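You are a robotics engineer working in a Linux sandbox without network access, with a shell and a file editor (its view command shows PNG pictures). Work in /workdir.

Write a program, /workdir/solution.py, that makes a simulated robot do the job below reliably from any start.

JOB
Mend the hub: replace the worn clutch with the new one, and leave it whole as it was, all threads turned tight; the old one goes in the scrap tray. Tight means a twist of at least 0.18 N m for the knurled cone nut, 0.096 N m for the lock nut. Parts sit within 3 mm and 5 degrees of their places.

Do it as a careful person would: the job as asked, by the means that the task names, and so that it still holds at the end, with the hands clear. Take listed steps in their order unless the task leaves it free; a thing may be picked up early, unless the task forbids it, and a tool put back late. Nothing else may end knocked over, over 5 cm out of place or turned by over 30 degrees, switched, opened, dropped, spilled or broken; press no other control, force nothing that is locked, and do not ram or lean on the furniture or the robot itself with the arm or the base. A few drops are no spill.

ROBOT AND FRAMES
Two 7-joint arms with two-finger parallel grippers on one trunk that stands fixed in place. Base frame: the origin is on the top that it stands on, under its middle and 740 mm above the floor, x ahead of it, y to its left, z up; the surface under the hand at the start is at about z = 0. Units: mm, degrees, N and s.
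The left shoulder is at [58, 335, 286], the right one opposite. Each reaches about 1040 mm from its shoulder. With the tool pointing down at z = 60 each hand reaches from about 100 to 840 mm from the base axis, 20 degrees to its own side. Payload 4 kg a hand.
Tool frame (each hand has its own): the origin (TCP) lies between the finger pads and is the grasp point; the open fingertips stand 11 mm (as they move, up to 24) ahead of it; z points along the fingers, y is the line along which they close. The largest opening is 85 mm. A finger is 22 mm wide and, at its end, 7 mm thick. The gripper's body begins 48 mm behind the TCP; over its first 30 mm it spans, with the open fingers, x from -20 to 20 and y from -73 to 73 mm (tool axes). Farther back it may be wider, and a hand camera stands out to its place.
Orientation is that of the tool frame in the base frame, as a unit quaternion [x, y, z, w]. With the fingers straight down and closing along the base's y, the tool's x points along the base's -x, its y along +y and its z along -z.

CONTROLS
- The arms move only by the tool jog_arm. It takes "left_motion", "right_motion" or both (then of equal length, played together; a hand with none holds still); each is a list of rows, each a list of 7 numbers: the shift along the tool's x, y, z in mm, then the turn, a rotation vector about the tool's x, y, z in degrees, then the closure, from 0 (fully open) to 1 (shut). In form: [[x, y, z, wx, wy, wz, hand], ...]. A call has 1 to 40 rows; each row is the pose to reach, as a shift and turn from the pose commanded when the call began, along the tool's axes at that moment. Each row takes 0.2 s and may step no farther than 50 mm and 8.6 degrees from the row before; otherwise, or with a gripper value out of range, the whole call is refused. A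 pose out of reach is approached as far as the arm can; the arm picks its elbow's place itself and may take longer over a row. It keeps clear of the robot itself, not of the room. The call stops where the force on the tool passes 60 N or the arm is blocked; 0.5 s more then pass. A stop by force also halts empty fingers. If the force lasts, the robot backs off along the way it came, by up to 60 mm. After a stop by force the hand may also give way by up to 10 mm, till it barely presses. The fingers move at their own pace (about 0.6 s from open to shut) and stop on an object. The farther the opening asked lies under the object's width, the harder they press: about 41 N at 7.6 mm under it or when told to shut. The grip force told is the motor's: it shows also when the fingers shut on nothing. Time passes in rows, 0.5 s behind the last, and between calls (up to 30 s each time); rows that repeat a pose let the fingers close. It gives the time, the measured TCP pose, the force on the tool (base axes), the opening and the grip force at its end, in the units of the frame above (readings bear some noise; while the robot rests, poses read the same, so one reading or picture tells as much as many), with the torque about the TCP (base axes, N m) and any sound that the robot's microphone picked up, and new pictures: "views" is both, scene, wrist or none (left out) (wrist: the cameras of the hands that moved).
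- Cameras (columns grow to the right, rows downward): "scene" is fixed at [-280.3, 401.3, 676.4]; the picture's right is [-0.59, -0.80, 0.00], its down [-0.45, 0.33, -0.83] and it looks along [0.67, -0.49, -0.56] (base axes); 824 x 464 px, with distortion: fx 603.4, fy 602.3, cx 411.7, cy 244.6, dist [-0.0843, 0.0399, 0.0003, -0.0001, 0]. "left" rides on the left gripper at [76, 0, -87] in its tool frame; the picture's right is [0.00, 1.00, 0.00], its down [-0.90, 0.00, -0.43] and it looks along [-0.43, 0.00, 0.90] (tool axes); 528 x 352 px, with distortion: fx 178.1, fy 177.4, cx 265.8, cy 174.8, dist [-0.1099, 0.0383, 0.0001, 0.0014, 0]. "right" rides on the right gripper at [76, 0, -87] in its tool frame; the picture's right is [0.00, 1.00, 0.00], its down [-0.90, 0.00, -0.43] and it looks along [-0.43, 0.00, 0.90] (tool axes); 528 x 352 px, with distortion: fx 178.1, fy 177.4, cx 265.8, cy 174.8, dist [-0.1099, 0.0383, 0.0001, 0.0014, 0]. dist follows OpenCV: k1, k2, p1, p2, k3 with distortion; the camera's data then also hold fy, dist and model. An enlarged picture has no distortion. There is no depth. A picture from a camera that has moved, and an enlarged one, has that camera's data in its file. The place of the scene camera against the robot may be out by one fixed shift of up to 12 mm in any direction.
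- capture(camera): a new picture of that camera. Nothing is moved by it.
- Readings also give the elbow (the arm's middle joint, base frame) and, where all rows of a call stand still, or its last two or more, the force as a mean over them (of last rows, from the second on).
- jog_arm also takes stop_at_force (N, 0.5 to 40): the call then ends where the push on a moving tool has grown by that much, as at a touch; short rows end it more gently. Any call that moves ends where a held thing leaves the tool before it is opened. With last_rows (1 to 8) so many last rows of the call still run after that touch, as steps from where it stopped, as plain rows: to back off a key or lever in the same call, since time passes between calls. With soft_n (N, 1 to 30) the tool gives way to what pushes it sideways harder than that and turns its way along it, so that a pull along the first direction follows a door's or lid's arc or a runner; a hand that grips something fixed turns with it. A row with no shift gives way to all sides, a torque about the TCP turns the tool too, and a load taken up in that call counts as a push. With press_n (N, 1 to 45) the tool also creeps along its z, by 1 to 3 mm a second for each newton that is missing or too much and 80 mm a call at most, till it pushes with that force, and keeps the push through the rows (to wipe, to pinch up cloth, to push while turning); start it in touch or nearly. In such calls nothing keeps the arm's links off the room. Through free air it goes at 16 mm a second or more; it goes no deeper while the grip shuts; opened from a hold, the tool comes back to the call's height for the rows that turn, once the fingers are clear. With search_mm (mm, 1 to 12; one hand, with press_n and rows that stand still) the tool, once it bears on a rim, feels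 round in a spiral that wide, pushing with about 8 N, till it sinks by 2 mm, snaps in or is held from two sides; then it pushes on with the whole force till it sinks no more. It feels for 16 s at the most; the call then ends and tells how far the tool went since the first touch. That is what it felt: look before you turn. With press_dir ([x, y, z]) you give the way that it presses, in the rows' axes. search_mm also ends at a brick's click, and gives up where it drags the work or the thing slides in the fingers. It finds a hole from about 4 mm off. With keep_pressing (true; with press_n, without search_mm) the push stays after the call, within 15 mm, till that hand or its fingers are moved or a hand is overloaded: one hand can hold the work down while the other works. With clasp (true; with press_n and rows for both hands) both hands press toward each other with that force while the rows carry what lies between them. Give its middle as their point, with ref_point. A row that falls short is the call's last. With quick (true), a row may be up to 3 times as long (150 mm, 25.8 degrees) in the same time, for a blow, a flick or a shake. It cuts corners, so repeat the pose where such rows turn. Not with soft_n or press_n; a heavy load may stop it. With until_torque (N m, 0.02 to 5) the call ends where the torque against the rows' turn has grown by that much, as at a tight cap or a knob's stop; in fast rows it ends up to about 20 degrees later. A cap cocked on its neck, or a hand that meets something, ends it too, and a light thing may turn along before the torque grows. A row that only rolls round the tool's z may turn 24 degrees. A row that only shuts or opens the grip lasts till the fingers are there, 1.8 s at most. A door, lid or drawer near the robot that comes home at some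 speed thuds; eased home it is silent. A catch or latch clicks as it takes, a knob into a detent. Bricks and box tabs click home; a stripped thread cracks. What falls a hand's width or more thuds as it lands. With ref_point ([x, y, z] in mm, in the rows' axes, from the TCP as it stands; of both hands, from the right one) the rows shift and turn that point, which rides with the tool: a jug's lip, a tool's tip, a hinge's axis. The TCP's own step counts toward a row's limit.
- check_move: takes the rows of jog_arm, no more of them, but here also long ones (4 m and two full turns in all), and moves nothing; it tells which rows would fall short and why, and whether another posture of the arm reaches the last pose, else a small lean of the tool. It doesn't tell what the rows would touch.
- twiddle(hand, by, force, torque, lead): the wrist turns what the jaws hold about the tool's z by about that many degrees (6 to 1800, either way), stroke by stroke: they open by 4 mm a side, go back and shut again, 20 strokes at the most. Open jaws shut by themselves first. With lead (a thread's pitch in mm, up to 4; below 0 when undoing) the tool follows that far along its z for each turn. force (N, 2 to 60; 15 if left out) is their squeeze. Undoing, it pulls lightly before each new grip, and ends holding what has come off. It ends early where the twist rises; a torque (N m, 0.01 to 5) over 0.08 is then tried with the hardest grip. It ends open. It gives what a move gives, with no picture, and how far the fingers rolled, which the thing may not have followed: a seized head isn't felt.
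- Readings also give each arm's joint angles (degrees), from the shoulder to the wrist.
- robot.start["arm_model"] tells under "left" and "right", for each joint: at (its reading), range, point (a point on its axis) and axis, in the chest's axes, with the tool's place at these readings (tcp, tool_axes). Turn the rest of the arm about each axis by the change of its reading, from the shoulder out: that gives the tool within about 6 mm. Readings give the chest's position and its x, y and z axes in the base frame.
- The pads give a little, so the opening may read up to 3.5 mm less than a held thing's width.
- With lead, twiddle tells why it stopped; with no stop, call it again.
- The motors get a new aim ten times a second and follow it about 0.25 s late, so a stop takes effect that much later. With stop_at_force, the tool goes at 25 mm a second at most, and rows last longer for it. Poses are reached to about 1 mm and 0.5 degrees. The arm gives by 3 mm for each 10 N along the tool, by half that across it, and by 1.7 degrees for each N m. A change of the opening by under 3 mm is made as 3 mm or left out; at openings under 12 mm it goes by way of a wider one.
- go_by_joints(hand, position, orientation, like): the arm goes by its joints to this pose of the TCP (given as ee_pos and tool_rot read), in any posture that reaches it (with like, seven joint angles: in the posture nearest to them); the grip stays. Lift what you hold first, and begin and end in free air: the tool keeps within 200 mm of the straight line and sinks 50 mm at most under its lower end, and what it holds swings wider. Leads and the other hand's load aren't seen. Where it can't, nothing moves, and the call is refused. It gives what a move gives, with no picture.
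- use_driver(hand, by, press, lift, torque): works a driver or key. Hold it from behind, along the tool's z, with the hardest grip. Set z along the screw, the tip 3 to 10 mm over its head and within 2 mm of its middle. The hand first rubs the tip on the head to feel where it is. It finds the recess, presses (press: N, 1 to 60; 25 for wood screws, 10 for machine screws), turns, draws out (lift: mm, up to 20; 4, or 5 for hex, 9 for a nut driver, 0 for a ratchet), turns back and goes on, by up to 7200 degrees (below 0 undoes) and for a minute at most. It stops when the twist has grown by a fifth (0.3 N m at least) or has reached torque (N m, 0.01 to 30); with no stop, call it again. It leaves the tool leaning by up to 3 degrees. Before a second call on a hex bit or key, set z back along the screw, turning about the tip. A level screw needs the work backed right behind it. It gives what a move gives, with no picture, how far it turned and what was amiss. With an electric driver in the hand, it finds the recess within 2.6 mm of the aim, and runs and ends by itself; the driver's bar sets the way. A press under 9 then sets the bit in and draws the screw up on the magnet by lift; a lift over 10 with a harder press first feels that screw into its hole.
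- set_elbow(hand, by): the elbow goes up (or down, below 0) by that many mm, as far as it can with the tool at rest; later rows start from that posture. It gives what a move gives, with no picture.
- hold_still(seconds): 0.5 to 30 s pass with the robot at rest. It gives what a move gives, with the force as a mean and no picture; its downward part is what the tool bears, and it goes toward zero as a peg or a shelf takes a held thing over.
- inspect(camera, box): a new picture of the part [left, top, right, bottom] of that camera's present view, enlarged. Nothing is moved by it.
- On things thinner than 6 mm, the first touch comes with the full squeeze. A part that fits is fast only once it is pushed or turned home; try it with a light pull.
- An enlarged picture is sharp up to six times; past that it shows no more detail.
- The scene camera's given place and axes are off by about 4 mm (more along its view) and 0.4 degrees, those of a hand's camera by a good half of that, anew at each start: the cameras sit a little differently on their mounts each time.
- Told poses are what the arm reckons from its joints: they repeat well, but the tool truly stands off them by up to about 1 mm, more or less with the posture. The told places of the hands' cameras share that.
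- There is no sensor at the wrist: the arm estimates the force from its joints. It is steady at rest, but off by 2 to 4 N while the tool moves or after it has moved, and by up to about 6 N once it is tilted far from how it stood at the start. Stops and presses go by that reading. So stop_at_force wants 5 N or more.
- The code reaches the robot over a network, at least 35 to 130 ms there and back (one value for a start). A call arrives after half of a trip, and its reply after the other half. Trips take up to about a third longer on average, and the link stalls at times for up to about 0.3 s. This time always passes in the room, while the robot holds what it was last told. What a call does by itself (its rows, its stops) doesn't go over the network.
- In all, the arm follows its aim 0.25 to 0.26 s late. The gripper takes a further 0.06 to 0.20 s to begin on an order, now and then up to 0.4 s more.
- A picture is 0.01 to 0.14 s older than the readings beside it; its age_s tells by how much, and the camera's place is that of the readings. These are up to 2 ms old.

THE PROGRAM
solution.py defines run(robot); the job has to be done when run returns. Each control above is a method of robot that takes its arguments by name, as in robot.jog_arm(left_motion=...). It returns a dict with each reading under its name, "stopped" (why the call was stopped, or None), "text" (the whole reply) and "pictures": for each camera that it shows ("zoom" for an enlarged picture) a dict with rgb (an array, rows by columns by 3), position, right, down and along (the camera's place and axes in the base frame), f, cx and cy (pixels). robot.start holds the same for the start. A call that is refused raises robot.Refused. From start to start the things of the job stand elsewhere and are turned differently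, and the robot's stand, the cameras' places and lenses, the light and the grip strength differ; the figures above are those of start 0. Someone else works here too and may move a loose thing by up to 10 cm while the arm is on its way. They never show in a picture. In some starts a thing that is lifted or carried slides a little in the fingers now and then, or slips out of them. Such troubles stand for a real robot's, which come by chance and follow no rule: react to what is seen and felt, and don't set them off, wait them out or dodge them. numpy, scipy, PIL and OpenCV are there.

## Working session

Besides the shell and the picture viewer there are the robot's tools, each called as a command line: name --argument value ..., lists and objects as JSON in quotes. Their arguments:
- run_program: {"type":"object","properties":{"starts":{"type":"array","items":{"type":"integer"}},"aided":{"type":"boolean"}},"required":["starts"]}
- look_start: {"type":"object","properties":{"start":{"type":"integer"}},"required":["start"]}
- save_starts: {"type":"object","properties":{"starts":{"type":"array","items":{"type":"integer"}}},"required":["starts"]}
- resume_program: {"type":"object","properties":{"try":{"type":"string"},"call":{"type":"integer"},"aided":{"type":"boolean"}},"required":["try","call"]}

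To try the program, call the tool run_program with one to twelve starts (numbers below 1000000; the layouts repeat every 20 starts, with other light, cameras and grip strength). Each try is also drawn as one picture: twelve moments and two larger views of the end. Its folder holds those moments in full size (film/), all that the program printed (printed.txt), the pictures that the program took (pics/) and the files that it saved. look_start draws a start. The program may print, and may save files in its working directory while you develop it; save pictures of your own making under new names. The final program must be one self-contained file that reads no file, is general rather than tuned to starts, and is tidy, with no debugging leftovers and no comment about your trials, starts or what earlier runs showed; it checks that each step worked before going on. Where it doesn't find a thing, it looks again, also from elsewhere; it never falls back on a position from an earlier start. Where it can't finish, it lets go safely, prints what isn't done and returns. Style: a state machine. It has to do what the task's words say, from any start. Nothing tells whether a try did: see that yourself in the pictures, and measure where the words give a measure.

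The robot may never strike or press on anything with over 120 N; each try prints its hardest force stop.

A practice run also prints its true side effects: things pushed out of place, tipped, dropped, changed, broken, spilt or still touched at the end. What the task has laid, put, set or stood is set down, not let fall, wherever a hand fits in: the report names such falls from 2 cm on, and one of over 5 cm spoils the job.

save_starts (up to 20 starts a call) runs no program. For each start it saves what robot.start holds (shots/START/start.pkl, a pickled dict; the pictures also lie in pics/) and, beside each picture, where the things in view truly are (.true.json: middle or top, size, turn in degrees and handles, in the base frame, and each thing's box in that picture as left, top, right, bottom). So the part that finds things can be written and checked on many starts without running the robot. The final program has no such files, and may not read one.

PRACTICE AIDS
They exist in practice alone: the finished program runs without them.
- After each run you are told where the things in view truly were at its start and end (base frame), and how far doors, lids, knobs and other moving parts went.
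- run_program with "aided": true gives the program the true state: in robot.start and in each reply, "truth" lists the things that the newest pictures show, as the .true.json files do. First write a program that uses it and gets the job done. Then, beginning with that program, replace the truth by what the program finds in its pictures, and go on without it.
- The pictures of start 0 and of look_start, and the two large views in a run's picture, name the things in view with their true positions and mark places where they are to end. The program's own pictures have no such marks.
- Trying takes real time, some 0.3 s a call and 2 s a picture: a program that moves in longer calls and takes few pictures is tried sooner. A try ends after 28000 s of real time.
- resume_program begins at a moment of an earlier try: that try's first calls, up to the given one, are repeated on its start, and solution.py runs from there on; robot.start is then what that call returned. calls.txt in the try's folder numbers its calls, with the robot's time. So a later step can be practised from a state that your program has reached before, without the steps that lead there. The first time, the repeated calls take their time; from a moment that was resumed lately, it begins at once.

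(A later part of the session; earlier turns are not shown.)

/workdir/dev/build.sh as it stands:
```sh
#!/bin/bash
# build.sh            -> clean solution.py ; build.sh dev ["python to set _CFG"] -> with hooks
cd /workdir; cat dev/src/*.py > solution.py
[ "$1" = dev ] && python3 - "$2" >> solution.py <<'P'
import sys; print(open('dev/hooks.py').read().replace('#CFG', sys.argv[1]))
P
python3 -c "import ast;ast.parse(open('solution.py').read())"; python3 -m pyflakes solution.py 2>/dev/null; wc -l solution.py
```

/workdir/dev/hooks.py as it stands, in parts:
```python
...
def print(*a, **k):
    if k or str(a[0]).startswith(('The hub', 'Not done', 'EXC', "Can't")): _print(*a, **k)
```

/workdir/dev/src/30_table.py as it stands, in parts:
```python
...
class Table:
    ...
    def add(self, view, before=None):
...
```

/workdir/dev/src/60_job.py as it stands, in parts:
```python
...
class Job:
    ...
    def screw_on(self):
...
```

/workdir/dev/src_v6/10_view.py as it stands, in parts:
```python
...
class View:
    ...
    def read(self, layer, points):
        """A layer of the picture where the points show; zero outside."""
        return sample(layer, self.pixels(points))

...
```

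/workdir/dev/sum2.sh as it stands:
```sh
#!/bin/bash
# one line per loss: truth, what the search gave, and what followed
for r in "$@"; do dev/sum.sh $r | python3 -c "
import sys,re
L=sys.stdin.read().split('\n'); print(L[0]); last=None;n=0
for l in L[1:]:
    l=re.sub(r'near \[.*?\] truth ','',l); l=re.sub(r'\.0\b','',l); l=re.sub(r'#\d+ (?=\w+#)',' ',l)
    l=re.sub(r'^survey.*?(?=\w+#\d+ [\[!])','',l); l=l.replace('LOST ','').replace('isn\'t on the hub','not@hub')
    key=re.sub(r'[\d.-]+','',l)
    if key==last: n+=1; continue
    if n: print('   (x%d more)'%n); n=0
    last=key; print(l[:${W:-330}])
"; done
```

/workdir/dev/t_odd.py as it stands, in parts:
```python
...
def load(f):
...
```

```bash
cd /workdir; W=300 dev/sum2.sh runs/026*; grep -c "leant\|blocked" runs/026*/log.txt; for s in 100 108; do echo == $s; awk '/STATE screw_on/{n++} n==2' runs/026_start$s/log.txt | grep -v SEE | cut -c1-150 | sed -n '1,45p'; done
```

```text
== runs/026_start100
pick_up#198 !the right arm stopped short: no room! pick_up put_on pick_up put_on pick_up put_on pick_up put_on screw_o pick_up put_on screw_o check#396

== runs/026_start101
pick_up#251 [SLIP p=[ 490.4 -290.7  71.8]] search_#268 <#275 0.71 0> pick_up put_on pick_up put_on screw_o pick_up put_on screw_o check#410

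== runs/026_start102
pick_up#275 !the fingers missed the cone nut! search_#290 <#297 0.05 90> <#325 0.66 0> pick_up put_on screw_o pick_up put_on screw_o check#440

== runs/026_start108
survey find_hu measure find_tr search_#43 <#48 0.52 0> unscrew take_of set_dow unscrew take_of set_dow take_of set_dow take_of set_dow take_of scrap pick_up put_on pick_up put_on pick_up put_on pick_up put_on screw_o pick_up put_on screw_o check#391

== runs/026_start113
set_dow#80 [SLIP p=[281.3 -9.1 194.2]] search_#85 <#90 0.13 138> <#116 0.89 0> unscrew take_of set_dow#148 [SLIP p=[230.2 -50.4 193.5]] search_#153 <#158 0.70 0> take_of set_dow take_of set_dow take_of scrap pick_up put_on pick_up put_on pick_up put_on pick_up put_on screw_o pick_up#361 [SLIP p=[312

== runs/026_start114
take_of#129 [SLIP p=[210.3 49.8 177.2]] take_of set_dow take_of set_dow take_of scrap pick_up put_on pick_up put_on pick_up put_on#277 [SLIP p=[231.1 230.6 214.3]] search_#282 <#287 0.75 0> pick_up put_on pick_up put_on screw_o pick_up put_on screw_o check#429

== runs/026_start115
survey find_hu measure find_tr search_#43 <#49 0.58 0> unscrew take_of set_dow unscrew take_of set_dow take_of set_dow take_of set_dow take_of scrap pick_up put_on pick_up put_on pick_up put_on pick_up put_on screw_o pick_up put_on screw_o check#405

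== runs/026_start116
survey find_hu measure find_tr search_#43 <#49 0.13 0> <#55 0.07 0> <#62 0.06 0> <#73 0.04 0> <#78 0.62 0> unscrew take_of set_dow unscrew take_of set_dow take_of set_dow take_of set_dow take_of scrap pick_up put_on pick_up put_on pick_up put_on pick_up put_on screw_o pick_up put_on screw_o check#42

== runs/026_start118
survey find_hu measure find_tr search_#43 <#49 0.10 0> <#56 0.08 0> <#62 0.04 0> <#70 0.50 0> unscrew take_of set_dow unscrew take_of set_dow take_of set_dow take_of set_dow take_of scrap pick_up set_dow pick_up#243   #245 REFUSED go_by_joints it found no way there; nothing moved put_on pick_up put_

== runs/026_start119
put_on#215 [SLIP p=[274.1 42.5 317.9]] search_#220 <#226 0.24 90> <#230 0.56 90> pick_up set_dow search_#251 <#256 0.48 90> pick_up set_dow pick_up put_on pick_up put_on pick_up put_on pick_up put_on screw_o pick_up put_on screw_o check#472

runs/026_start100/log.txt:0
runs/026_start101/log.txt:0
runs/026_start102/log.txt:0
runs/026_start108/log.txt:0
runs/026_start113/log.txt:0
runs/026_start114/log.txt:0
runs/026_start115/log.txt:0
runs/026_start116/log.txt:0
runs/026_start118/log.txt:0
runs/026_start119/log.txt:0
== 100
STATE screw_on #370 t=692 stack=5 held=None
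  #372 jog9 t=694 p=[208.9 100.6 217.2] yaw=191 ln=-0.4 F=[ 0 -1  0] w=36.0 g=0 q3567=[-14, 7, 63, 114] ez=667 
  #373 jog1 t=695 p=[208.9 100.6 217.1] yaw=191 ln=-0.4 F=[ 0 -1  0] w=36.0 g=0 q3567=[-14, 7, 63, 114] ez=667 
   APPROACH n=6 got=0
  #376 jog4 t=697 p=[209.4  99.7 171.4] yaw=180 ln=-0.2 F=[-1 -3  0] w=36.0 g=0 q3567=[-11, 7, 56, 103] ez=657 
  #378 jog24 t=707 p=[210.  100.1 171.3] yaw=180 ln=0.1 F=[ 0 -1  1] w=29.2 g=0 q3567=[-79, 54, 78, 62] ez=538 
  #379 jog24 t=715 p=[209.3 100.  170.9] yaw=180 ln=0.0 F=[-1 -2  0] w=29.2 g=0 q3567=[-80, 54, 78, 62] ez=538 
  #380 jog24 t=723 p=[209.   99.8 169.9] yaw=180 ln=-0.0 F=[ 0 -1 -1] w=29.2 g=0 q3567=[-80, 55, 78, 62] ez=537 
  #381 jog24 t=730 p=[209.1 100.5 169.1] yaw=180 ln=0.2 F=[-1 -1  1] w=29.2 g=0 q3567=[-80, 55, 79, 62] ez=535 
  #382 jog24 t=738 p=[209.7  99.8 168.1] yaw=180 ln=0.2 F=[ 1 -1  0] w=29.2 g=0 q3567=[-79, 54, 78, 62] ez=537 
  #383 jog24 t=746 p=[209.6  99.9 167.8] yaw=180 ln=-0.1 F=[ 0 -1  1] w=29.2 g=0 q3567=[-82, 56, 80, 61] ez=528 
  #384 jog24 t=754 p=[209.7 100.3 167.8] yaw=180 ln=0.1 F=[ 0 -1  1] w=29.2 g=0 q3567=[-77, 53, 76, 64] ez=547 
  #385 jog24 t=762 p=[209.3 100.5 166.6] yaw=180 ln=0.0 F=[ 0 -1  1] w=29.2 g=0 q3567=[-77, 53, 76, 63] ez=546 
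  #386 jog18 t=768 p=[209.9  99.9 165.6] yaw=180 ln=-0.1 F=[ 0 -1  2] w=29.2 g=0 q3567=[-77, 53, 76, 63] ez=547 
  #387 jog1 t=769 p=[208.7  99.8 165.4] yaw=180 ln=-0.1 F=[ 0 -2  2] w=18.7 g=32 q3567=[-77, 53, 76, 63] ez=547 
  #388 jog2 t=770 p=[208.7  99.9 165.4] yaw=170 ln=-0.1 F=[ 2 -1  2] w=18.7 g=32 q3567=[-74, 51, 74, 55] ez=556 
  #389 jog2 t=771 p=[208.7 100.  165.3] yaw=160 ln=0.0 F=[ 0 -2  0] w=18.7 g=32 q3567=[-72, 49, 73, 46] ez=564 
  #390 jog2 t=772 p=[208.8 100.1 165.3] yaw=150 ln=0.0 F=[2 0 0] w=18.7 g=32 q3567=[-70, 48, 72, 37] ez=570 
  #391 jog2 t=773 p=[208.8 100.3 165.2] yaw=140 ln=0.0 F=[1 0 1] w=18.7 g=32 q3567=[-68, 46, 70, 29] ez=577 
  #392 jog2 t=775 p=[208.9 100.3 165.2] yaw=130 ln=0.0 F=[ 0  2 -2] w=18.7 g=32 q3567=[-65, 44, 69, 21] ez=585 
  #393 jog2 t=776 p=[209.1 100.4 165.2] yaw=120 ln=0.0 F=[ 0 -1 -2] w=18.7 g=32 q3567=[-63, 42, 67, 12] ez=592 
  #394 jog2 t=777 p=[209.1 100.7 165.5] yaw=111 ln=0.1 F=[-1  0 -2] w=20.5 g=36 q3567=[-61, 41, 66, 4] ez=596 
  #395 jog1 t=778 p=[208.9 100.2 165.8] yaw=110 ln=0.1 F=[ 0 -2  1] w=36.4 g=0 q3567=[-61, 41, 66, 3] ez=597 
  #396 jog2 t=779 p=[209.1  99.7 210.8] yaw=110 ln=0.2 F=[ 1 -1 -2] w=36.4 g=0 q3567=[-64, 37, 72, 6] ez=613 
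STATE check #396 t=779 stack=5 held=None
  #397 jog3 t=781 p=[209.5 100.  320.4] yaw=110 ln=0.2 F=[ 0 -2 -1] w=36.4 g=0 q3567=[-68, 31, 88, 12] ez=637 
  #398 go_0 t=784 p=[209.4 100.6 319.5] yaw=110 ln=0.1 F=[ 2 -2 -1] w=36.4 g=0 q3567=[-2, 1, 80, 39] ez=681 
  #400 jog3 t=786 p=[209.2 100.3 204.3] yaw=110 ln=0.0 F=[-1 -2  0] w=36.4 g=0 q3567=[-4, 2, 61, 38] ez=666 
   APPROACH n=24 got=0
  #404 jog11 t=790 p=[ 407.6 -299.8  204.8] yaw=40 ln=11.9 F=[ 0 -1  1] w=36.4 g=0 q3567=[29, -17, 44, 56] ez=703 
  #405 jog1 t=792 p=[ 407.7 -300.9  190.2] yaw=40 ln=11.8 F=[-1 -1  0] w=36.4 g=0 q3567=[28, -19, 42, 59] ez=701 
   APPROACH n=24 got=0
   TRAY True [ 450.8 -267.5    0. ] 
  #410 jog6 t=798 p=[ 408.1 -301.2  320.7] yaw=40 ln=11.9 F=[-1 -1 -1] w=36.4 g=0 q3567=[27, -8, 66, 45] ez=707 
== 108
STATE screw_on #364 t=685 stack=5 held=None
  #366 jog8 t=687 p=[160.9 149.9 217.4] yaw=134 ln=-0.2 F=[-1  0  2] w=36.4 g=0 q3567=[-23, 13, 67, 45] ez=648 
  #367 jog8 t=689 p=[160.6 149.9 217.7] yaw=198 ln=-0.1 F=[-2  0  1] w=36.4 g=0 q3567=[-38, 22, 69, 102] ez=636 
  #368 jog1 t=690 p=[160.4 149.5 216.6] yaw=198 ln=-0.2 F=[-2  1  1] w=36.4 g=0 q3567=[-38, 22, 69, 102] ez=636 
   APPROACH n=6 got=0
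  #371 jog4 t=692 p=[161.2 150.  172.1] yaw=190 ln=-0.1 F=[-1  0  2] w=36.4 g=0 q3567=[-35, 23, 62, 93] ez=625 
  #373 jog24 t=702 p=[161.1 150.2 171.1] yaw=190 ln=0.1 F=[-2 -1  0] w=29.2 g=0 q3567=[-75, 53, 79, 70] ez=534 
  #374 jog24 t=711 p=[161.4 149.9 170.8] yaw=191 ln=-0.2 F=[-2  0  0] w=29.2 g=0 q3567=[-80, 57, 83, 67] ez=515 
  #375 jog24 t=719 p=[160.7 150.1 169.3] yaw=190 ln=0.1 F=[-2  1  1] w=29.2 g=0 q3567=[-72, 51, 77, 71] ez=545 
  #376 jog24 t=727 p=[160.9 150.3 168.6] yaw=191 ln=0.1 F=[-3  0  2] w=29.2 g=0 q3567=[-72, 51, 77, 72] ez=544 
  #377 jog24 t=736 p=[161.1 150.4 168.4] yaw=190 ln=0.2 F=[-2  0  1] w=29.2 g=0 q3567=[-72, 51, 77, 71] ez=543 
  #378 jog24 t=744 p=[160.8 149.5 167.4] yaw=190 ln=-0.0 F=[-2  0  2] w=29.2 g=0 q3567=[-74, 53, 78, 70] ez=537 
  #379 jog24 t=752 p=[161.4 150.2 167.1] yaw=190 ln=-0.0 F=[-2 -1  2] w=29.2 g=0 q3567=[-71, 51, 76, 72] ez=548 
  #380 jog24 t=761 p=[161.2 150.  166. ] yaw=191 ln=-0.1 F=[-2  0  2] w=29.2 g=0 q3567=[-71, 51, 76, 72] ez=546 
  #381 jog18 t=767 p=[160.8 149.6 165.5] yaw=190 ln=0.2 F=[-2  0  1] w=29.2 g=0 q3567=[-74, 53, 78, 70] ez=534 
  #382 jog1 t=768 p=[160.9 150.4 165.8] yaw=190 ln=-0.2 F=[0 3 0] w=19.2 g=27 q3567=[-74, 53, 78, 70] ez=535 
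  #383 jog2 t=769 p=[160.9 150.2 165.7] yaw=180 ln=-0.2 F=[0 2 1] w=19.2 g=26 q3567=[-72, 52, 77, 61] ez=543 
  #384 jog2 t=770 p=[160.9 150.  165.7] yaw=170 ln=-0.2 F=[0 3 0] w=19.2 g=27 q3567=[-70, 50, 75, 52] ez=551 
  #385 jog2 t=771 p=[160.9 149.9 165.7] yaw=160 ln=-0.2 F=[-1  0  1] w=19.2 g=28 q3567=[-68, 49, 74, 43] ez=555 
  #386 jog2 t=772 p=[160.8 149.7 165.7] yaw=151 ln=-0.2 F=[-1 -1  0] w=19.2 g=27 q3567=[-66, 47, 73, 34] ez=562 
  #387 jog2 t=773 p=[160.7 149.6 165.6] yaw=140 ln=-0.3 F=[-1  0  1] w=19.2 g=27 q3567=[-64, 45, 72, 26] ez=570 
  #388 jog2 t=774 p=[160.7 149.4 165.7] yaw=131 ln=-0.1 F=[-1  0  0] w=19.2 g=28 q3567=[-61, 43, 70, 17] ez=577 
  #389 jog2 t=775 p=[160.4 149.6 165.6] yaw=121 ln=-0.1 F=[-1 -1  1] w=20.4 g=31 q3567=[-59, 41, 69, 9] ez=583 
  #390 jog1 t=776 p=[160.4 149.6 165.6] yaw=121 ln=-0.1 F=[ 0 -1  1] w=36.4 g=0 q3567=[-59, 41, 69, 9] ez=583 
  #391 jog2 t=777 p=[160.4 149.2 211.1] yaw=121 ln=-0.1 F=[-2 -1  0] w=36.4 g=0 q3567=[-61, 38, 75, 11] ez=597 
STATE check #391 t=777 stack=5 held=None
  #392 jog3 t=778 p=[160.4 149.6 320.4] yaw=121 ln=-0.1 F=[-2  0 -1] w=36.4 g=0 q3567=[-65, 34, 91, 16] ez=621 
  #393 go_0 t=782 p=[160.7 149.6 319.9] yaw=120 ln=-0.1 F=[-3 -1  1] w=36.4 g=0 q3567=[-2, 1, 83, 41] ez=667 
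  #395 jog3 t=783 p=[160.6 150.1 204.6] yaw=120 ln=-0.1 F=[-3 -1  1] w=36.4 g=0 q3567=[-4, 2, 64, 40] ez=651 
   APPROACH n=24 got=0
  #399 jog10 t=787 p=[ 368.3 -213.5  205.4] yaw=60 ln=12.1 F=[-2  1  1] w=36.4 g=0 q3567=[21, -16, 44, 60] ez=705 
  #400 jog1 t=788 p=[ 367.8 -212.8  190. ] yaw=60 ln=11.9 F=[-1  1  2] w=36.4 g=0 q3567=[20, -17, 41, 62] ez=704 
   APPROACH n=24 got=0
   TRAY True [ 398.6 -164.9    0. ] 
  #405 jog6 t=795 p=[ 368.7 -213.4  320.2] yaw=60 ln=12.0 F=[-2  0 -1] w=36.4 g=0 q3567=[19, -8, 66, 49] ez=706 
```

```bash
cd /workdir; cat > dev/t_tight.py <<'P'
import sys,glob,pickle,re,numpy as np
for run in sys.argv[1:]:
    R=pickle.load(open(run+'/rec.pkl','rb')); L=open(run+'/log.txt').read()
    if 'STATE check' not in L: continue
    out=[]
    for name,key in (('cone nut','knurled cone nut'),('lock nut','lock nut')):
        rs=[r for r in R if r['state']=='screw_on' and r['part']==name and r['truth']]
        ends=[r['truths'][key] for r in R if r['state']=='check' and key in r['truths']]
        if rs and ends:
            a,b=rs[-1]['truth'],ends[0]
            out.append(f"{name}: laid {a['yaw']:.0f} z{a['centre'][2]:.1f} end {b['yaw']:.0f} z{b['centre'][2]:.1f} past={(a['yaw']-b['yaw']+180)%360-180:.0f}")
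    segs=re.findall(r'STATE screw_on.*?(?=STATE)',L,re.S)
    for s in segs[-2:]:
        w=[(float(a),int(b)) for a,b in re.findall(r'jog2 .*? w=([\d.]+) g=(\d+)',s) if int(b)>5]
        out.append(f"n={len(w)} w={w[0][0]}->{w[-1][0]} g={w[0][1]}")
    print(run[5:],' | '.join(out))
P
python3 dev/t_tight.py runs/024* runs/025* runs/026*
```

```text
024_start60 cone nut: laid -114 z140.0 end -117 z134.0 past=3 | lock nut: laid -89 z151.0 end -90 z145.0 past=1 | n=10 w=25.5->25.5 g=34 | n=7 w=18.9->20.4 g=22
024_start61 cone nut: laid 137 z140.0 end 135 z134.0 past=2 | lock nut: laid 149 z151.0 end 149 z145.0 past=0 | n=10 w=24.8->25.6 g=30 | n=7 w=18.8->20.4 g=22
024_start62 cone nut: laid 124 z140.0 end 127 z134.0 past=-3 | lock nut: laid 150 z151.0 end 149 z145.0 past=1 | n=9 w=25.5->26.1 g=33 | n=7 w=19.1->20.3 g=37
024_start63 cone nut: laid -145 z140.0 end -146 z134.0 past=1 | lock nut: laid -140 z151.0 end -142 z145.0 past=2 | n=10 w=25.6->26.0 g=29 | n=7 w=19.2->19.9 g=19
024_start65 cone nut: laid 119 z140.0 end 114 z134.0 past=5 | lock nut: laid 160 z151.0 end 158 z145.0 past=2 | n=12 w=24.9->25.5 g=39 | n=7 w=19.2->20.4 g=31
024_start67 cone nut: laid 44 z140.0 end 41 z134.0 past=3 | lock nut: laid 60 z151.0 end 60 z145.0 past=0 | n=10 w=24.8->25.5 g=32 | n=7 w=18.7->20.4 g=40
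024_start69 cone nut: laid 127 z140.0 end 126 z134.0 past=1 | lock nut: laid -69 z151.0 end -70 z145.0 past=1 | n=11 w=26.0->25.5 g=28 | n=7 w=19.3->20.4 g=18
024_start70 cone nut: laid 102 z140.0 end 97 z134.0 past=5 | lock nut: laid 150 z151.0 end 150 z145.0 past=0 | n=11 w=25.3->26.0 g=36 | n=7 w=19.1->20.5 g=43
024_start72 cone nut: laid 138 z140.0 end 135 z134.0 past=3 | lock nut: laid 150 z151.0 end 150 z145.0 past=0 | n=10 w=24.7->25.7 g=33 | n=7 w=19.2->20.4 g=32
025_start73 cone nut: laid 31 z140.0 end 27 z134.0 past=4 | lock nut: laid 110 z151.0 end 110 z145.0 past=0 | n=9 w=25.3->26.0 g=35 | n=7 w=19.2->20.3 g=26
025_start75 cone nut: laid -77 z140.0 end -83 z134.0 past=6 | lock nut: laid -50 z151.0 end -50 z145.0 past=0 | n=10 w=25.5->25.5 g=40 | n=7 w=19.2->20.3 g=26
025_start76 cone nut: laid 104 z140.0 end 101 z134.0 past=3 | lock nut: laid 140 z151.0 end 140 z145.0 past=0 | n=14 w=25.6->26.0 g=39 | n=7 w=18.8->20.4 g=25
025_start78 cone nut: laid 116 z140.0 end 112 z134.0 past=4 | lock nut: laid 150 z151.0 end 150 z145.0 past=0 | n=13 w=24.9->26.0 g=38 | n=7 w=18.8->20.4 g=23
025_start87 cone nut: laid 65 z140.0 end 60 z134.0 past=5 | lock nut: laid 70 z151.0 end 70 z145.0 past=0 | n=12 w=24.8->25.8 g=34 | n=7 w=19.0->20.4 g=24
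026_start100 n=9 w=24.8->25.6 g=40 | n=7 w=18.7->20.5 g=32
026_start101 n=10 w=24.8->25.7 g=37 | n=7 w=19.2->20.4 g=36
026_start102 n=13 w=25.9->25.6 g=37 | n=7 w=19.2->19.9 g=24
026_start108 n=10 w=24.8->26.0 g=34 | n=7 w=19.2->20.4 g=26
026_start113 n=12 w=26.1->26.1 g=38 | n=7 w=19.2->20.4 g=25
026_start114 n=10 w=24.8->25.6 g=40 | n=7 w=18.8->20.4 g=23
026_start115 n=12 w=24.8->25.5 g=29 | n=7 w=18.8->20.5 g=22
026_start116 n=8 w=24.8->25.6 g=30 | n=7 w=18.8->20.4 g=29
026_start118 n=12 w=25.9->25.7 g=29 | n=7 w=19.2->20.4 g=29
026_start119 n=12 w=26.0->26.0 g=31 | n=7 w=18.9->20.4 g=23
```

```bash
cd /workdir; grep -n -B12 -A12 "TROUBLE" runs/026_start100/log.txt | cut -c1-200 | grep -v "SEE"; echo; grep -n -B30 -A8 "REFUSED" runs/026_start118/log.txt | cut -c1-170 | grep -v SEE | tail -45
```

```text
194-  #191 jog5 t=392 p=[ 450.3 -268.4   82.5] yaw=100 ln=12.0 F=[-1 -1  0] w=31.7 g=36 q3567=[13, -29, 41, 125] ez=642 
195-   APPROACH n=20 got=0
197-  #194 jog10 t=396 p=[ 450.2 -268.3   38.2] yaw=100 ln=12.1 F=[-1 -1  2] w=31.7 g=36 q3567=[9, -32, 34, 129] ez=619 stopped in row 10 : TOUCH 
198-  #195 jog1 t=397 p=[ 450.2 -268.3   38. ] yaw=100 ln=12.1 F=[ 0 -2  2] w=49.7 g=0 q3567=[9, -32, 34, 129] ez=619 
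199-  #196 jog3 t=398 p=[ 450.1 -268.5   93.5] yaw=100 ln=11.9 F=[ 0  0 -2] w=49.7 g=0 q3567=[12, -27, 43, 123] ez=647 
202-STATE pick_up #198 t=399 stack=0 held=None
203-  #200 jog1 t=400 p=[ 450.2 -268.3  113.4] yaw=100 ln=12.0 F=[ 0 -1  0] w=49.7 g=0 q3567=[13, -25, 46, 121] ez=656 
204-  #201 jog12 t=404 p=[ 356.6 -186.2  113.3] yaw=23 ln=22.8 F=[ 1 -2  0] w=49.7 g=0 q3567=[-57, -83, -24, 78] ez=671 
205-  #202 jog12 t=406 p=[ 349.6 -177.8  114.4] yaw=16 ln=23.5 F=[-2 -3 -1] w=49.7 g=0 q3567=[-86, -89, -60, 66] ez=579 
206:TROUBLE pick_up the right arm stopped short: no room
207-STATE recover #202 t=406 stack=0 held=None
208-  #204 jog5 t=408 p=[ 349.3 -178.5  210.2] yaw=16 ln=23.6 F=[ 0 -1  0] w=49.7 g=0 q3567=[-109, -113, -65, 90] ez=613 
209-STATE pick_up #204 t=408 stack=0 held=None
210-  #205 jog3 t=410 p=[ 347.9 -178.   320.3] yaw=16 ln=0.1 F=[ 0 -2 -3] w=49.7 g=0 q3567=[-110, -139, -96, 115] ez=593 
211-  #206 go_0 t=425 p=[273.8 -79.4 320. ] yaw=-75 ln=-0.2 F=[-1  0 -1] w=49.7 g=0 q3567=[-4, 0, 76, -125] ez=706 
212-  #208 jog5 t=426 p=[258.5 -97.1 320.3] yaw=-80 ln=34.9 F=[1 0 0] w=49.7 g=0 q3567=[-6, 20, 101, -151] ez=681 
213-  #209 jog6 t=428 p=[258.1 -97.4  82.8] yaw=-80 ln=35.1 F=[0 0 2] w=49.7 g=0 q3567=[-3, 22, 64, -164] ez=603 
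214-   APPROACH n=1 got=0
217-  #212 jog6 t=431 p=[258.5 -98.6  53.1] yaw=-80 ln=35.0 F=[2 0 1] w=49.7 g=0 q3567=[4, 18, 59, -161] ez=586 
218-  #213 jog1 t=432 p=[258.6 -98.5  53.4] yaw=-80 ln=34.9 F=[2 0 1] w=49.7 g=0 q3567=[4, 18, 59, -161] ez=586 

219-  #216 jog3 t=432 p=[ 319.9 -297.2   93.9] yaw=130 ln=11.9 F=[-1  0 -2] w=49.7 g=0 q3567=[-12, -8, 35, 138] ez=675 
222-STATE pick_up #218 t=433 stack=0 held=None
223-  #220 jog5 t=435 p=[ 319.6 -297.1  292.8] yaw=130 ln=11.9 F=[ 0  4 -2] w=49.7 g=0 q3567=[-12, -9, 78, 136] ez=707 
224-  #221 jog12 t=438 p=[117.8  84.6 292.6] yaw=50 ln=-0.2 F=[ 0 -1 -2] w=49.7 g=0 q3567=[-89, -42, 92, 12] ez=596 
225-  #222 set0 t=441 p=[117.9  84.2 292.8] yaw=50 ln=-0.1 F=[-1  1 -2] w=49.7 g=0 q3567=[-133, -16, 77, -13] ez=677 
226-  #223 jog5 t=442 p=[119.2  83.6  79.1] yaw=50 ln=-0.2 F=[0 2 0] w=49.7 g=0 q3567=[-144, -31, 44, 0] ez=618 
227-   APPROACH n=7 got=0
230-  #226 jog6 t=446 p=[119.2  84.   48.9] yaw=50 ln=-0.2 F=[1 1 0] w=49.7 g=0 q3567=[-146, -35, 40, 3] ez=602 
231-  #227 jog1 t=446 p=[119.   84.2  49.4] yaw=50 ln=-0.3 F=[1 1 0] w=49.7 g=0 q3567=[-146, -35, 40, 3] ez=603 
232-  #229 jog6 t=449 p=[119.1  83.8  24.9] yaw=50 ln=-0.3 F=[-1  1  1] w=49.7 g=0 q3567=[-148, -38, 37, 6] ez=589 
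233-  #231 jog1 t=452 p=[119.   84.   25.2] yaw=50 ln=-0.3 F=[-1  1  2] w=32.9 g=33 q3567=[-148, -38, 37, 6] ez=589 
234-  #232 jog6 t=454 p=[118.9  84.4  50. ] yaw=50 ln=-0.3 F=[ 0  2 -2] w=32.9 g=33 q3567=[-146, -35, 40, 3] ez=603 
235-STATE set_down #232 t=454 stack=0 held=new clutch
236-  #234 jog6 t=456 p=[119.6  84.2 215.8] yaw=50 ln=-0.3 F=[ 0  2 -1] w=32.9 g=33 q3567=[-136, -20, 64, -10] ez=664 
237-  #235 jog3 t=457 p=[110.7 130.6 214.9] yaw=30 ln=-0.1 F=[ 0  0 -1] w=32.9 g=33 q3567=[-131, -26, 70, -28] ez=637 
238-  #236 jog6 t=459 p=[110.7 130.1  54.7] yaw=30 ln=-0.1 F=[0 0 0] w=32.9 g=33 q3567=[-140, -38, 48, -18] ez=578 
239-   APPROACH n=22 got=0
242-  #239 jog7 t=463 p=[110.5 129.7  24.8] yaw=30 ln=-0.1 F=[-1  1  2] w=32.9 g=33 q3567=[-145, -38, 43, -18] ez=567 stopped in row 7 : TOUCH 
243-  #240 jog1 t=464 p=[110.5 129.7  24.7] yaw=30 ln=-0.1 F=[-1  1  1] w=49.9 g=0 q3567=[-145, -38, 43, -18] ez=567 
244-  #241 jog3 t=465 p=[110.3 130.   80.1] yaw=30 ln=-0.1 F=[ 1  2 -1] w=49.9 g=0 q3567=[-140, -34, 51, -21] ez=593 
247-STATE pick_up #243 t=466 stack=0 held=None
248-  #244 jog7 t=469 p=[110.2 130.  320. ] yaw=30 ln=0.0 F=[ 1  1 -1] w=49.9 g=0 q3567=[-132, -20, 85, -34] ez=659 
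249:  #245 REFUSED go_by_joints it found no way there; nothing moved
250-  #246 jog14 t=474 p=[112.8 132.3 319.7] yaw=125 ln=17.7 F=[-1  2 -1] w=49.9 g=0 q3567=[-149, -25, 69, 68] ez=691 
251-  #247 jog14 t=478 p=[115.1 133.1 318. ] yaw=220 ln=34.4 F=[0 1 0] w=49.9 g=0 q3567=[-175, -21, 117, 149] ez=589 
252-  #248 jog6 t=479 p=[115.3 134.8  83.4] yaw=220 ln=35.1 F=[-1  2  1] w=49.9 g=0 q3567=[-162, -29, 91, 165] ez=508 
253-   APPROACH n=5 got=0
256-  #251 jog6 t=483 p=[115.4 134.4  53.4] yaw=220 ln=35.0 F=[0 1 2] w=49.9 g=0 q3567=[-161, -30, 88, 166] ez=493 
257-  #252 jog1 t=484 p=[115.4 134.4  53.2] yaw=220 ln=34.9 F=[0 1 2] w=49.9 g=0 q3567=[-161, -30, 88, 166] ez=493 
```

View /workdir/runs/026_start113/film.png

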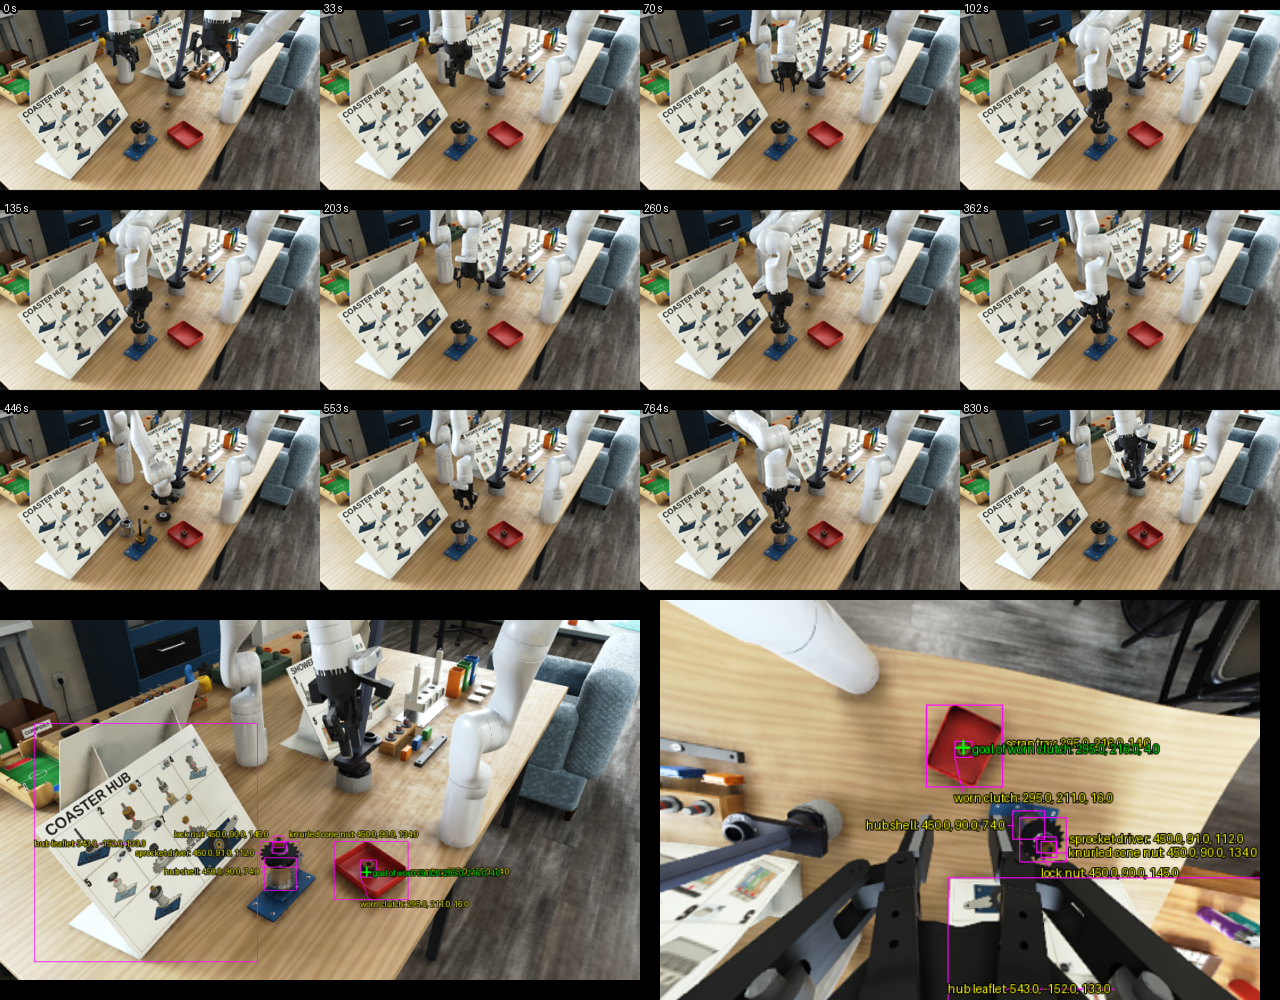

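```bash
cd /workdir; cat > solution.py <<'P'
def run(robot):
    robot.inspect(camera="scene", box=[20, 130, 340, 420])
    robot.inspect(camera="scene", box=[30, 150, 250, 300])
    robot.inspect(camera="scene", box=[120, 210, 340, 400])
P
```

```text
(no output)
```

run_program --starts '[113]' --aided true

```text
start 113: the program ran to its end; ended at 0 s after 3 calls; force stops 0; side effects: none; picture: runs/027_start113/film.png
truly, at the start (base frame, mm): clutch middle [160.0, 36.0, 12.0], turned -157.0 degrees; hub shell middle [450.0, 90.0, 74.0], turned -180.0 degrees; sprocket driver middle [450.0, 90.0, 112.0], turned -180.0 degrees; knurled cone nut middle [450.0, 90.0, 134.0], turned -180.0 degrees; lock nut middle [450.0, 90.0, 145.0], turned -180.0 degrees; scrap tray top [295.0, 216.0, 4.0], turned -15.0 degrees; hub leaflet middle [543.0, -152.0, 133.0], turned -171.0 degrees; scrap tray middle [295.0, 216.0, 14.0], turned -15.0 degrees
truly, at the end (base frame, mm): clutch middle [160.0, 36.0, 12.0], turned -157.0 degrees; hub shell middle [450.0, 90.0, 74.0], turned -180.0 degrees; sprocket driver middle [450.0, 90.0, 112.0], turned -180.0 degrees; knurled cone nut middle [450.0, 90.0, 134.0], turned -180.0 degrees; lock nut middle [450.0, 90.0, 145.0], turned -180.0 degrees; scrap tray top [295.0, 216.0, 4.0], turned -15.0 degrees; hub leaflet middle [543.0, -152.0, 133.0], turned -171.0 degrees; scrap tray middle [295.0, 216.0, 14.0], turned -15.0 degrees
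```

```bash
cd /workdir; dev/build.sh; python3 - <<'P'
import cv2,glob,numpy as np
fs=sorted(glob.glob('runs/027_start113/pics/*zoom*.png')); print(fs)
ims=[cv2.imread(f) for f in fs]; print([i.shape for i in ims])
h=max(i.shape[0] for i in ims)
o=np.hstack([cv2.copyMakeBorder(i,0,h-i.shape[0],0,0,cv2.BORDER_CONSTANT) for i in ims[1:]]); cv2.imwrite('pics/a.png',o)
P
```

```text
1766 solution.py
['runs/027_start113/pics/001_zoom.png', 'runs/027_start113/pics/002_zoom.png', 'runs/027_start113/pics/003_zoom.png']
[(460, 824, 3), (460, 824, 3), (460, 824, 3)]
```

View /workdir/pics/a.png

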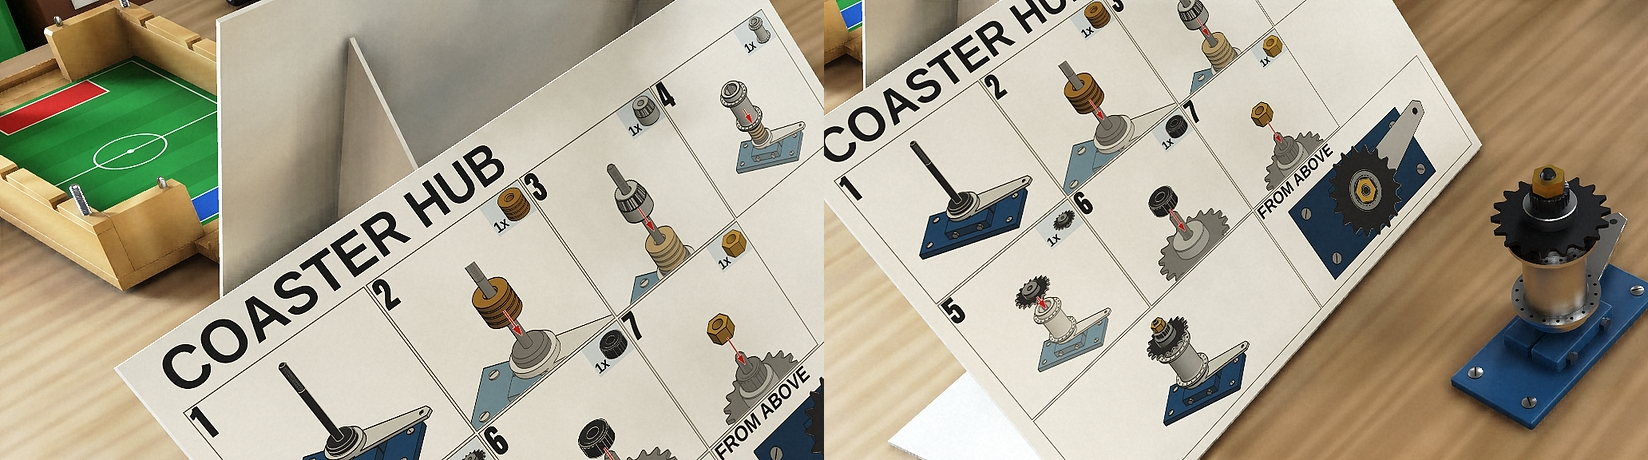

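```bash
cd /workdir
awk 'length>120{print FILENAME":"FNR": "length}' dev/src/*.py; python3 - <<'P'
import ast,re,json,glob
s=open('solution.py').read(); t=ast.parse(s)
names=set()
for n in ast.walk(t):
    if isinstance(n,(ast.FunctionDef,ast.ClassDef)): names.add(n.name)
    if isinstance(n,ast.Attribute) and isinstance(n.ctx,ast.Store): names.add(n.attr)
for n in t.body:
    if isinstance(n,ast.Assign):
        for x in ast.walk(n.targets[0]):
            if isinstance(x,ast.Name): names.add(x.id)
print([n for n in names if len(re.findall(r'\b'+n+r'\b',s))<2])
for f in ast.walk(t):
    if isinstance(f,ast.FunctionDef):
        used={x.id for x in ast.walk(f) if isinstance(x,ast.Name) and isinstance(x.ctx,ast.Load)}
        st={x.id for x in ast.walk(f) if isinstance(x,ast.Name) and isinstance(x.ctx,ast.Store)}|{a.arg for a in f.args.args}
        u=st-used-{'_','self'}
        if u: print(f.name,u)
for k in range(20):
    d={}
    for f in glob.glob(f'shots/{k}/pics/*.true.json'):
        for x in json.load(open(f))['things']:
            if 'centre' in x: d[x['name']]=x
    g=lambda n:(tuple(int(v) for v in d[n]['centre'][:2]) if n in d else None)
    print(k,'hub',g('hub shell'),'clutch',g('clutch'),d.get('clutch',{}).get('tilt'),'tray',g('scrap tray'),'leaf',g('hub leaflet'))
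P
```

```text
dev/src/25_parts.py:142: 122
dev/src/50_bench.py:220: 122
dev/src/50_bench.py:235: 124
dev/src/50_bench.py:250: 122
dev/src/50_bench.py:356: 125
dev/src/60_job.py:241: 121
dev/src/60_job.py:320: 121
['__mul__']
0 hub (210, 100) clutch (261, -106) 0 tray (451, -271) leaf (453, 120)
1 hub (210, 50) clutch (307, 105) 0 tray (306, -294) leaf (495, 135)
2 hub (160, 100) clutch (114, -71) 0 tray (330, -256) leaf (451, 248)
3 hub (210, 100) clutch (342, 27) 0 tray (317, -136) leaf (518, 206)
4 hub (110, 100) clutch (3, 120) 0 tray None leaf (407, 98)
5 hub (210, 50) clutch (99, -25) 0 tray (214, -164) leaf (467, 143)
6 hub (210, 100) clutch (368, 107) 0 tray (430, -234) leaf (547, 157)
7 hub (450, 90) clutch (425, 210) 0 tray None leaf (533, -178)
8 hub (160, 150) clutch (256, -4) 0 tray (396, -165) leaf (431, 242)
9 hub (210, 100) clutch (223, -26) 0 tray (258, -286) leaf (464, 97)
10 hub (210, 0) clutch (292, 28) 0 tray (334, -187) leaf (475, 141)
11 hub (160, 100) clutch (166, -62) 0 tray (201, -252) leaf (438, 129)
12 hub (210, 50) clutch (299, 56) 0 tray (322, -371) leaf (490, 29)
13 hub (450, 90) clutch (160, 36) 0 tray (295, 216) leaf (543, -152)
14 hub (210, 50) clutch (203, -168) 0 tray (450, -242) leaf (430, 201)
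15 hub (210, 0) clutch (235, -133) 0 tray (387, -244) leaf (415, 75)
16 hub (210, 100) clutch (367, -132) 0 tray (368, -232) leaf (530, 73)
17 hub (160, 100) clutch (90, -49) 0 tray (290, -284) leaf (439, 225)
18 hub (210, 100) clutch (119, 84) 0 tray (320, -299) leaf (423, 297)
19 hub (160, 150) clutch (275, 36) 0 tray (242, -174) leaf (426, 311)
```

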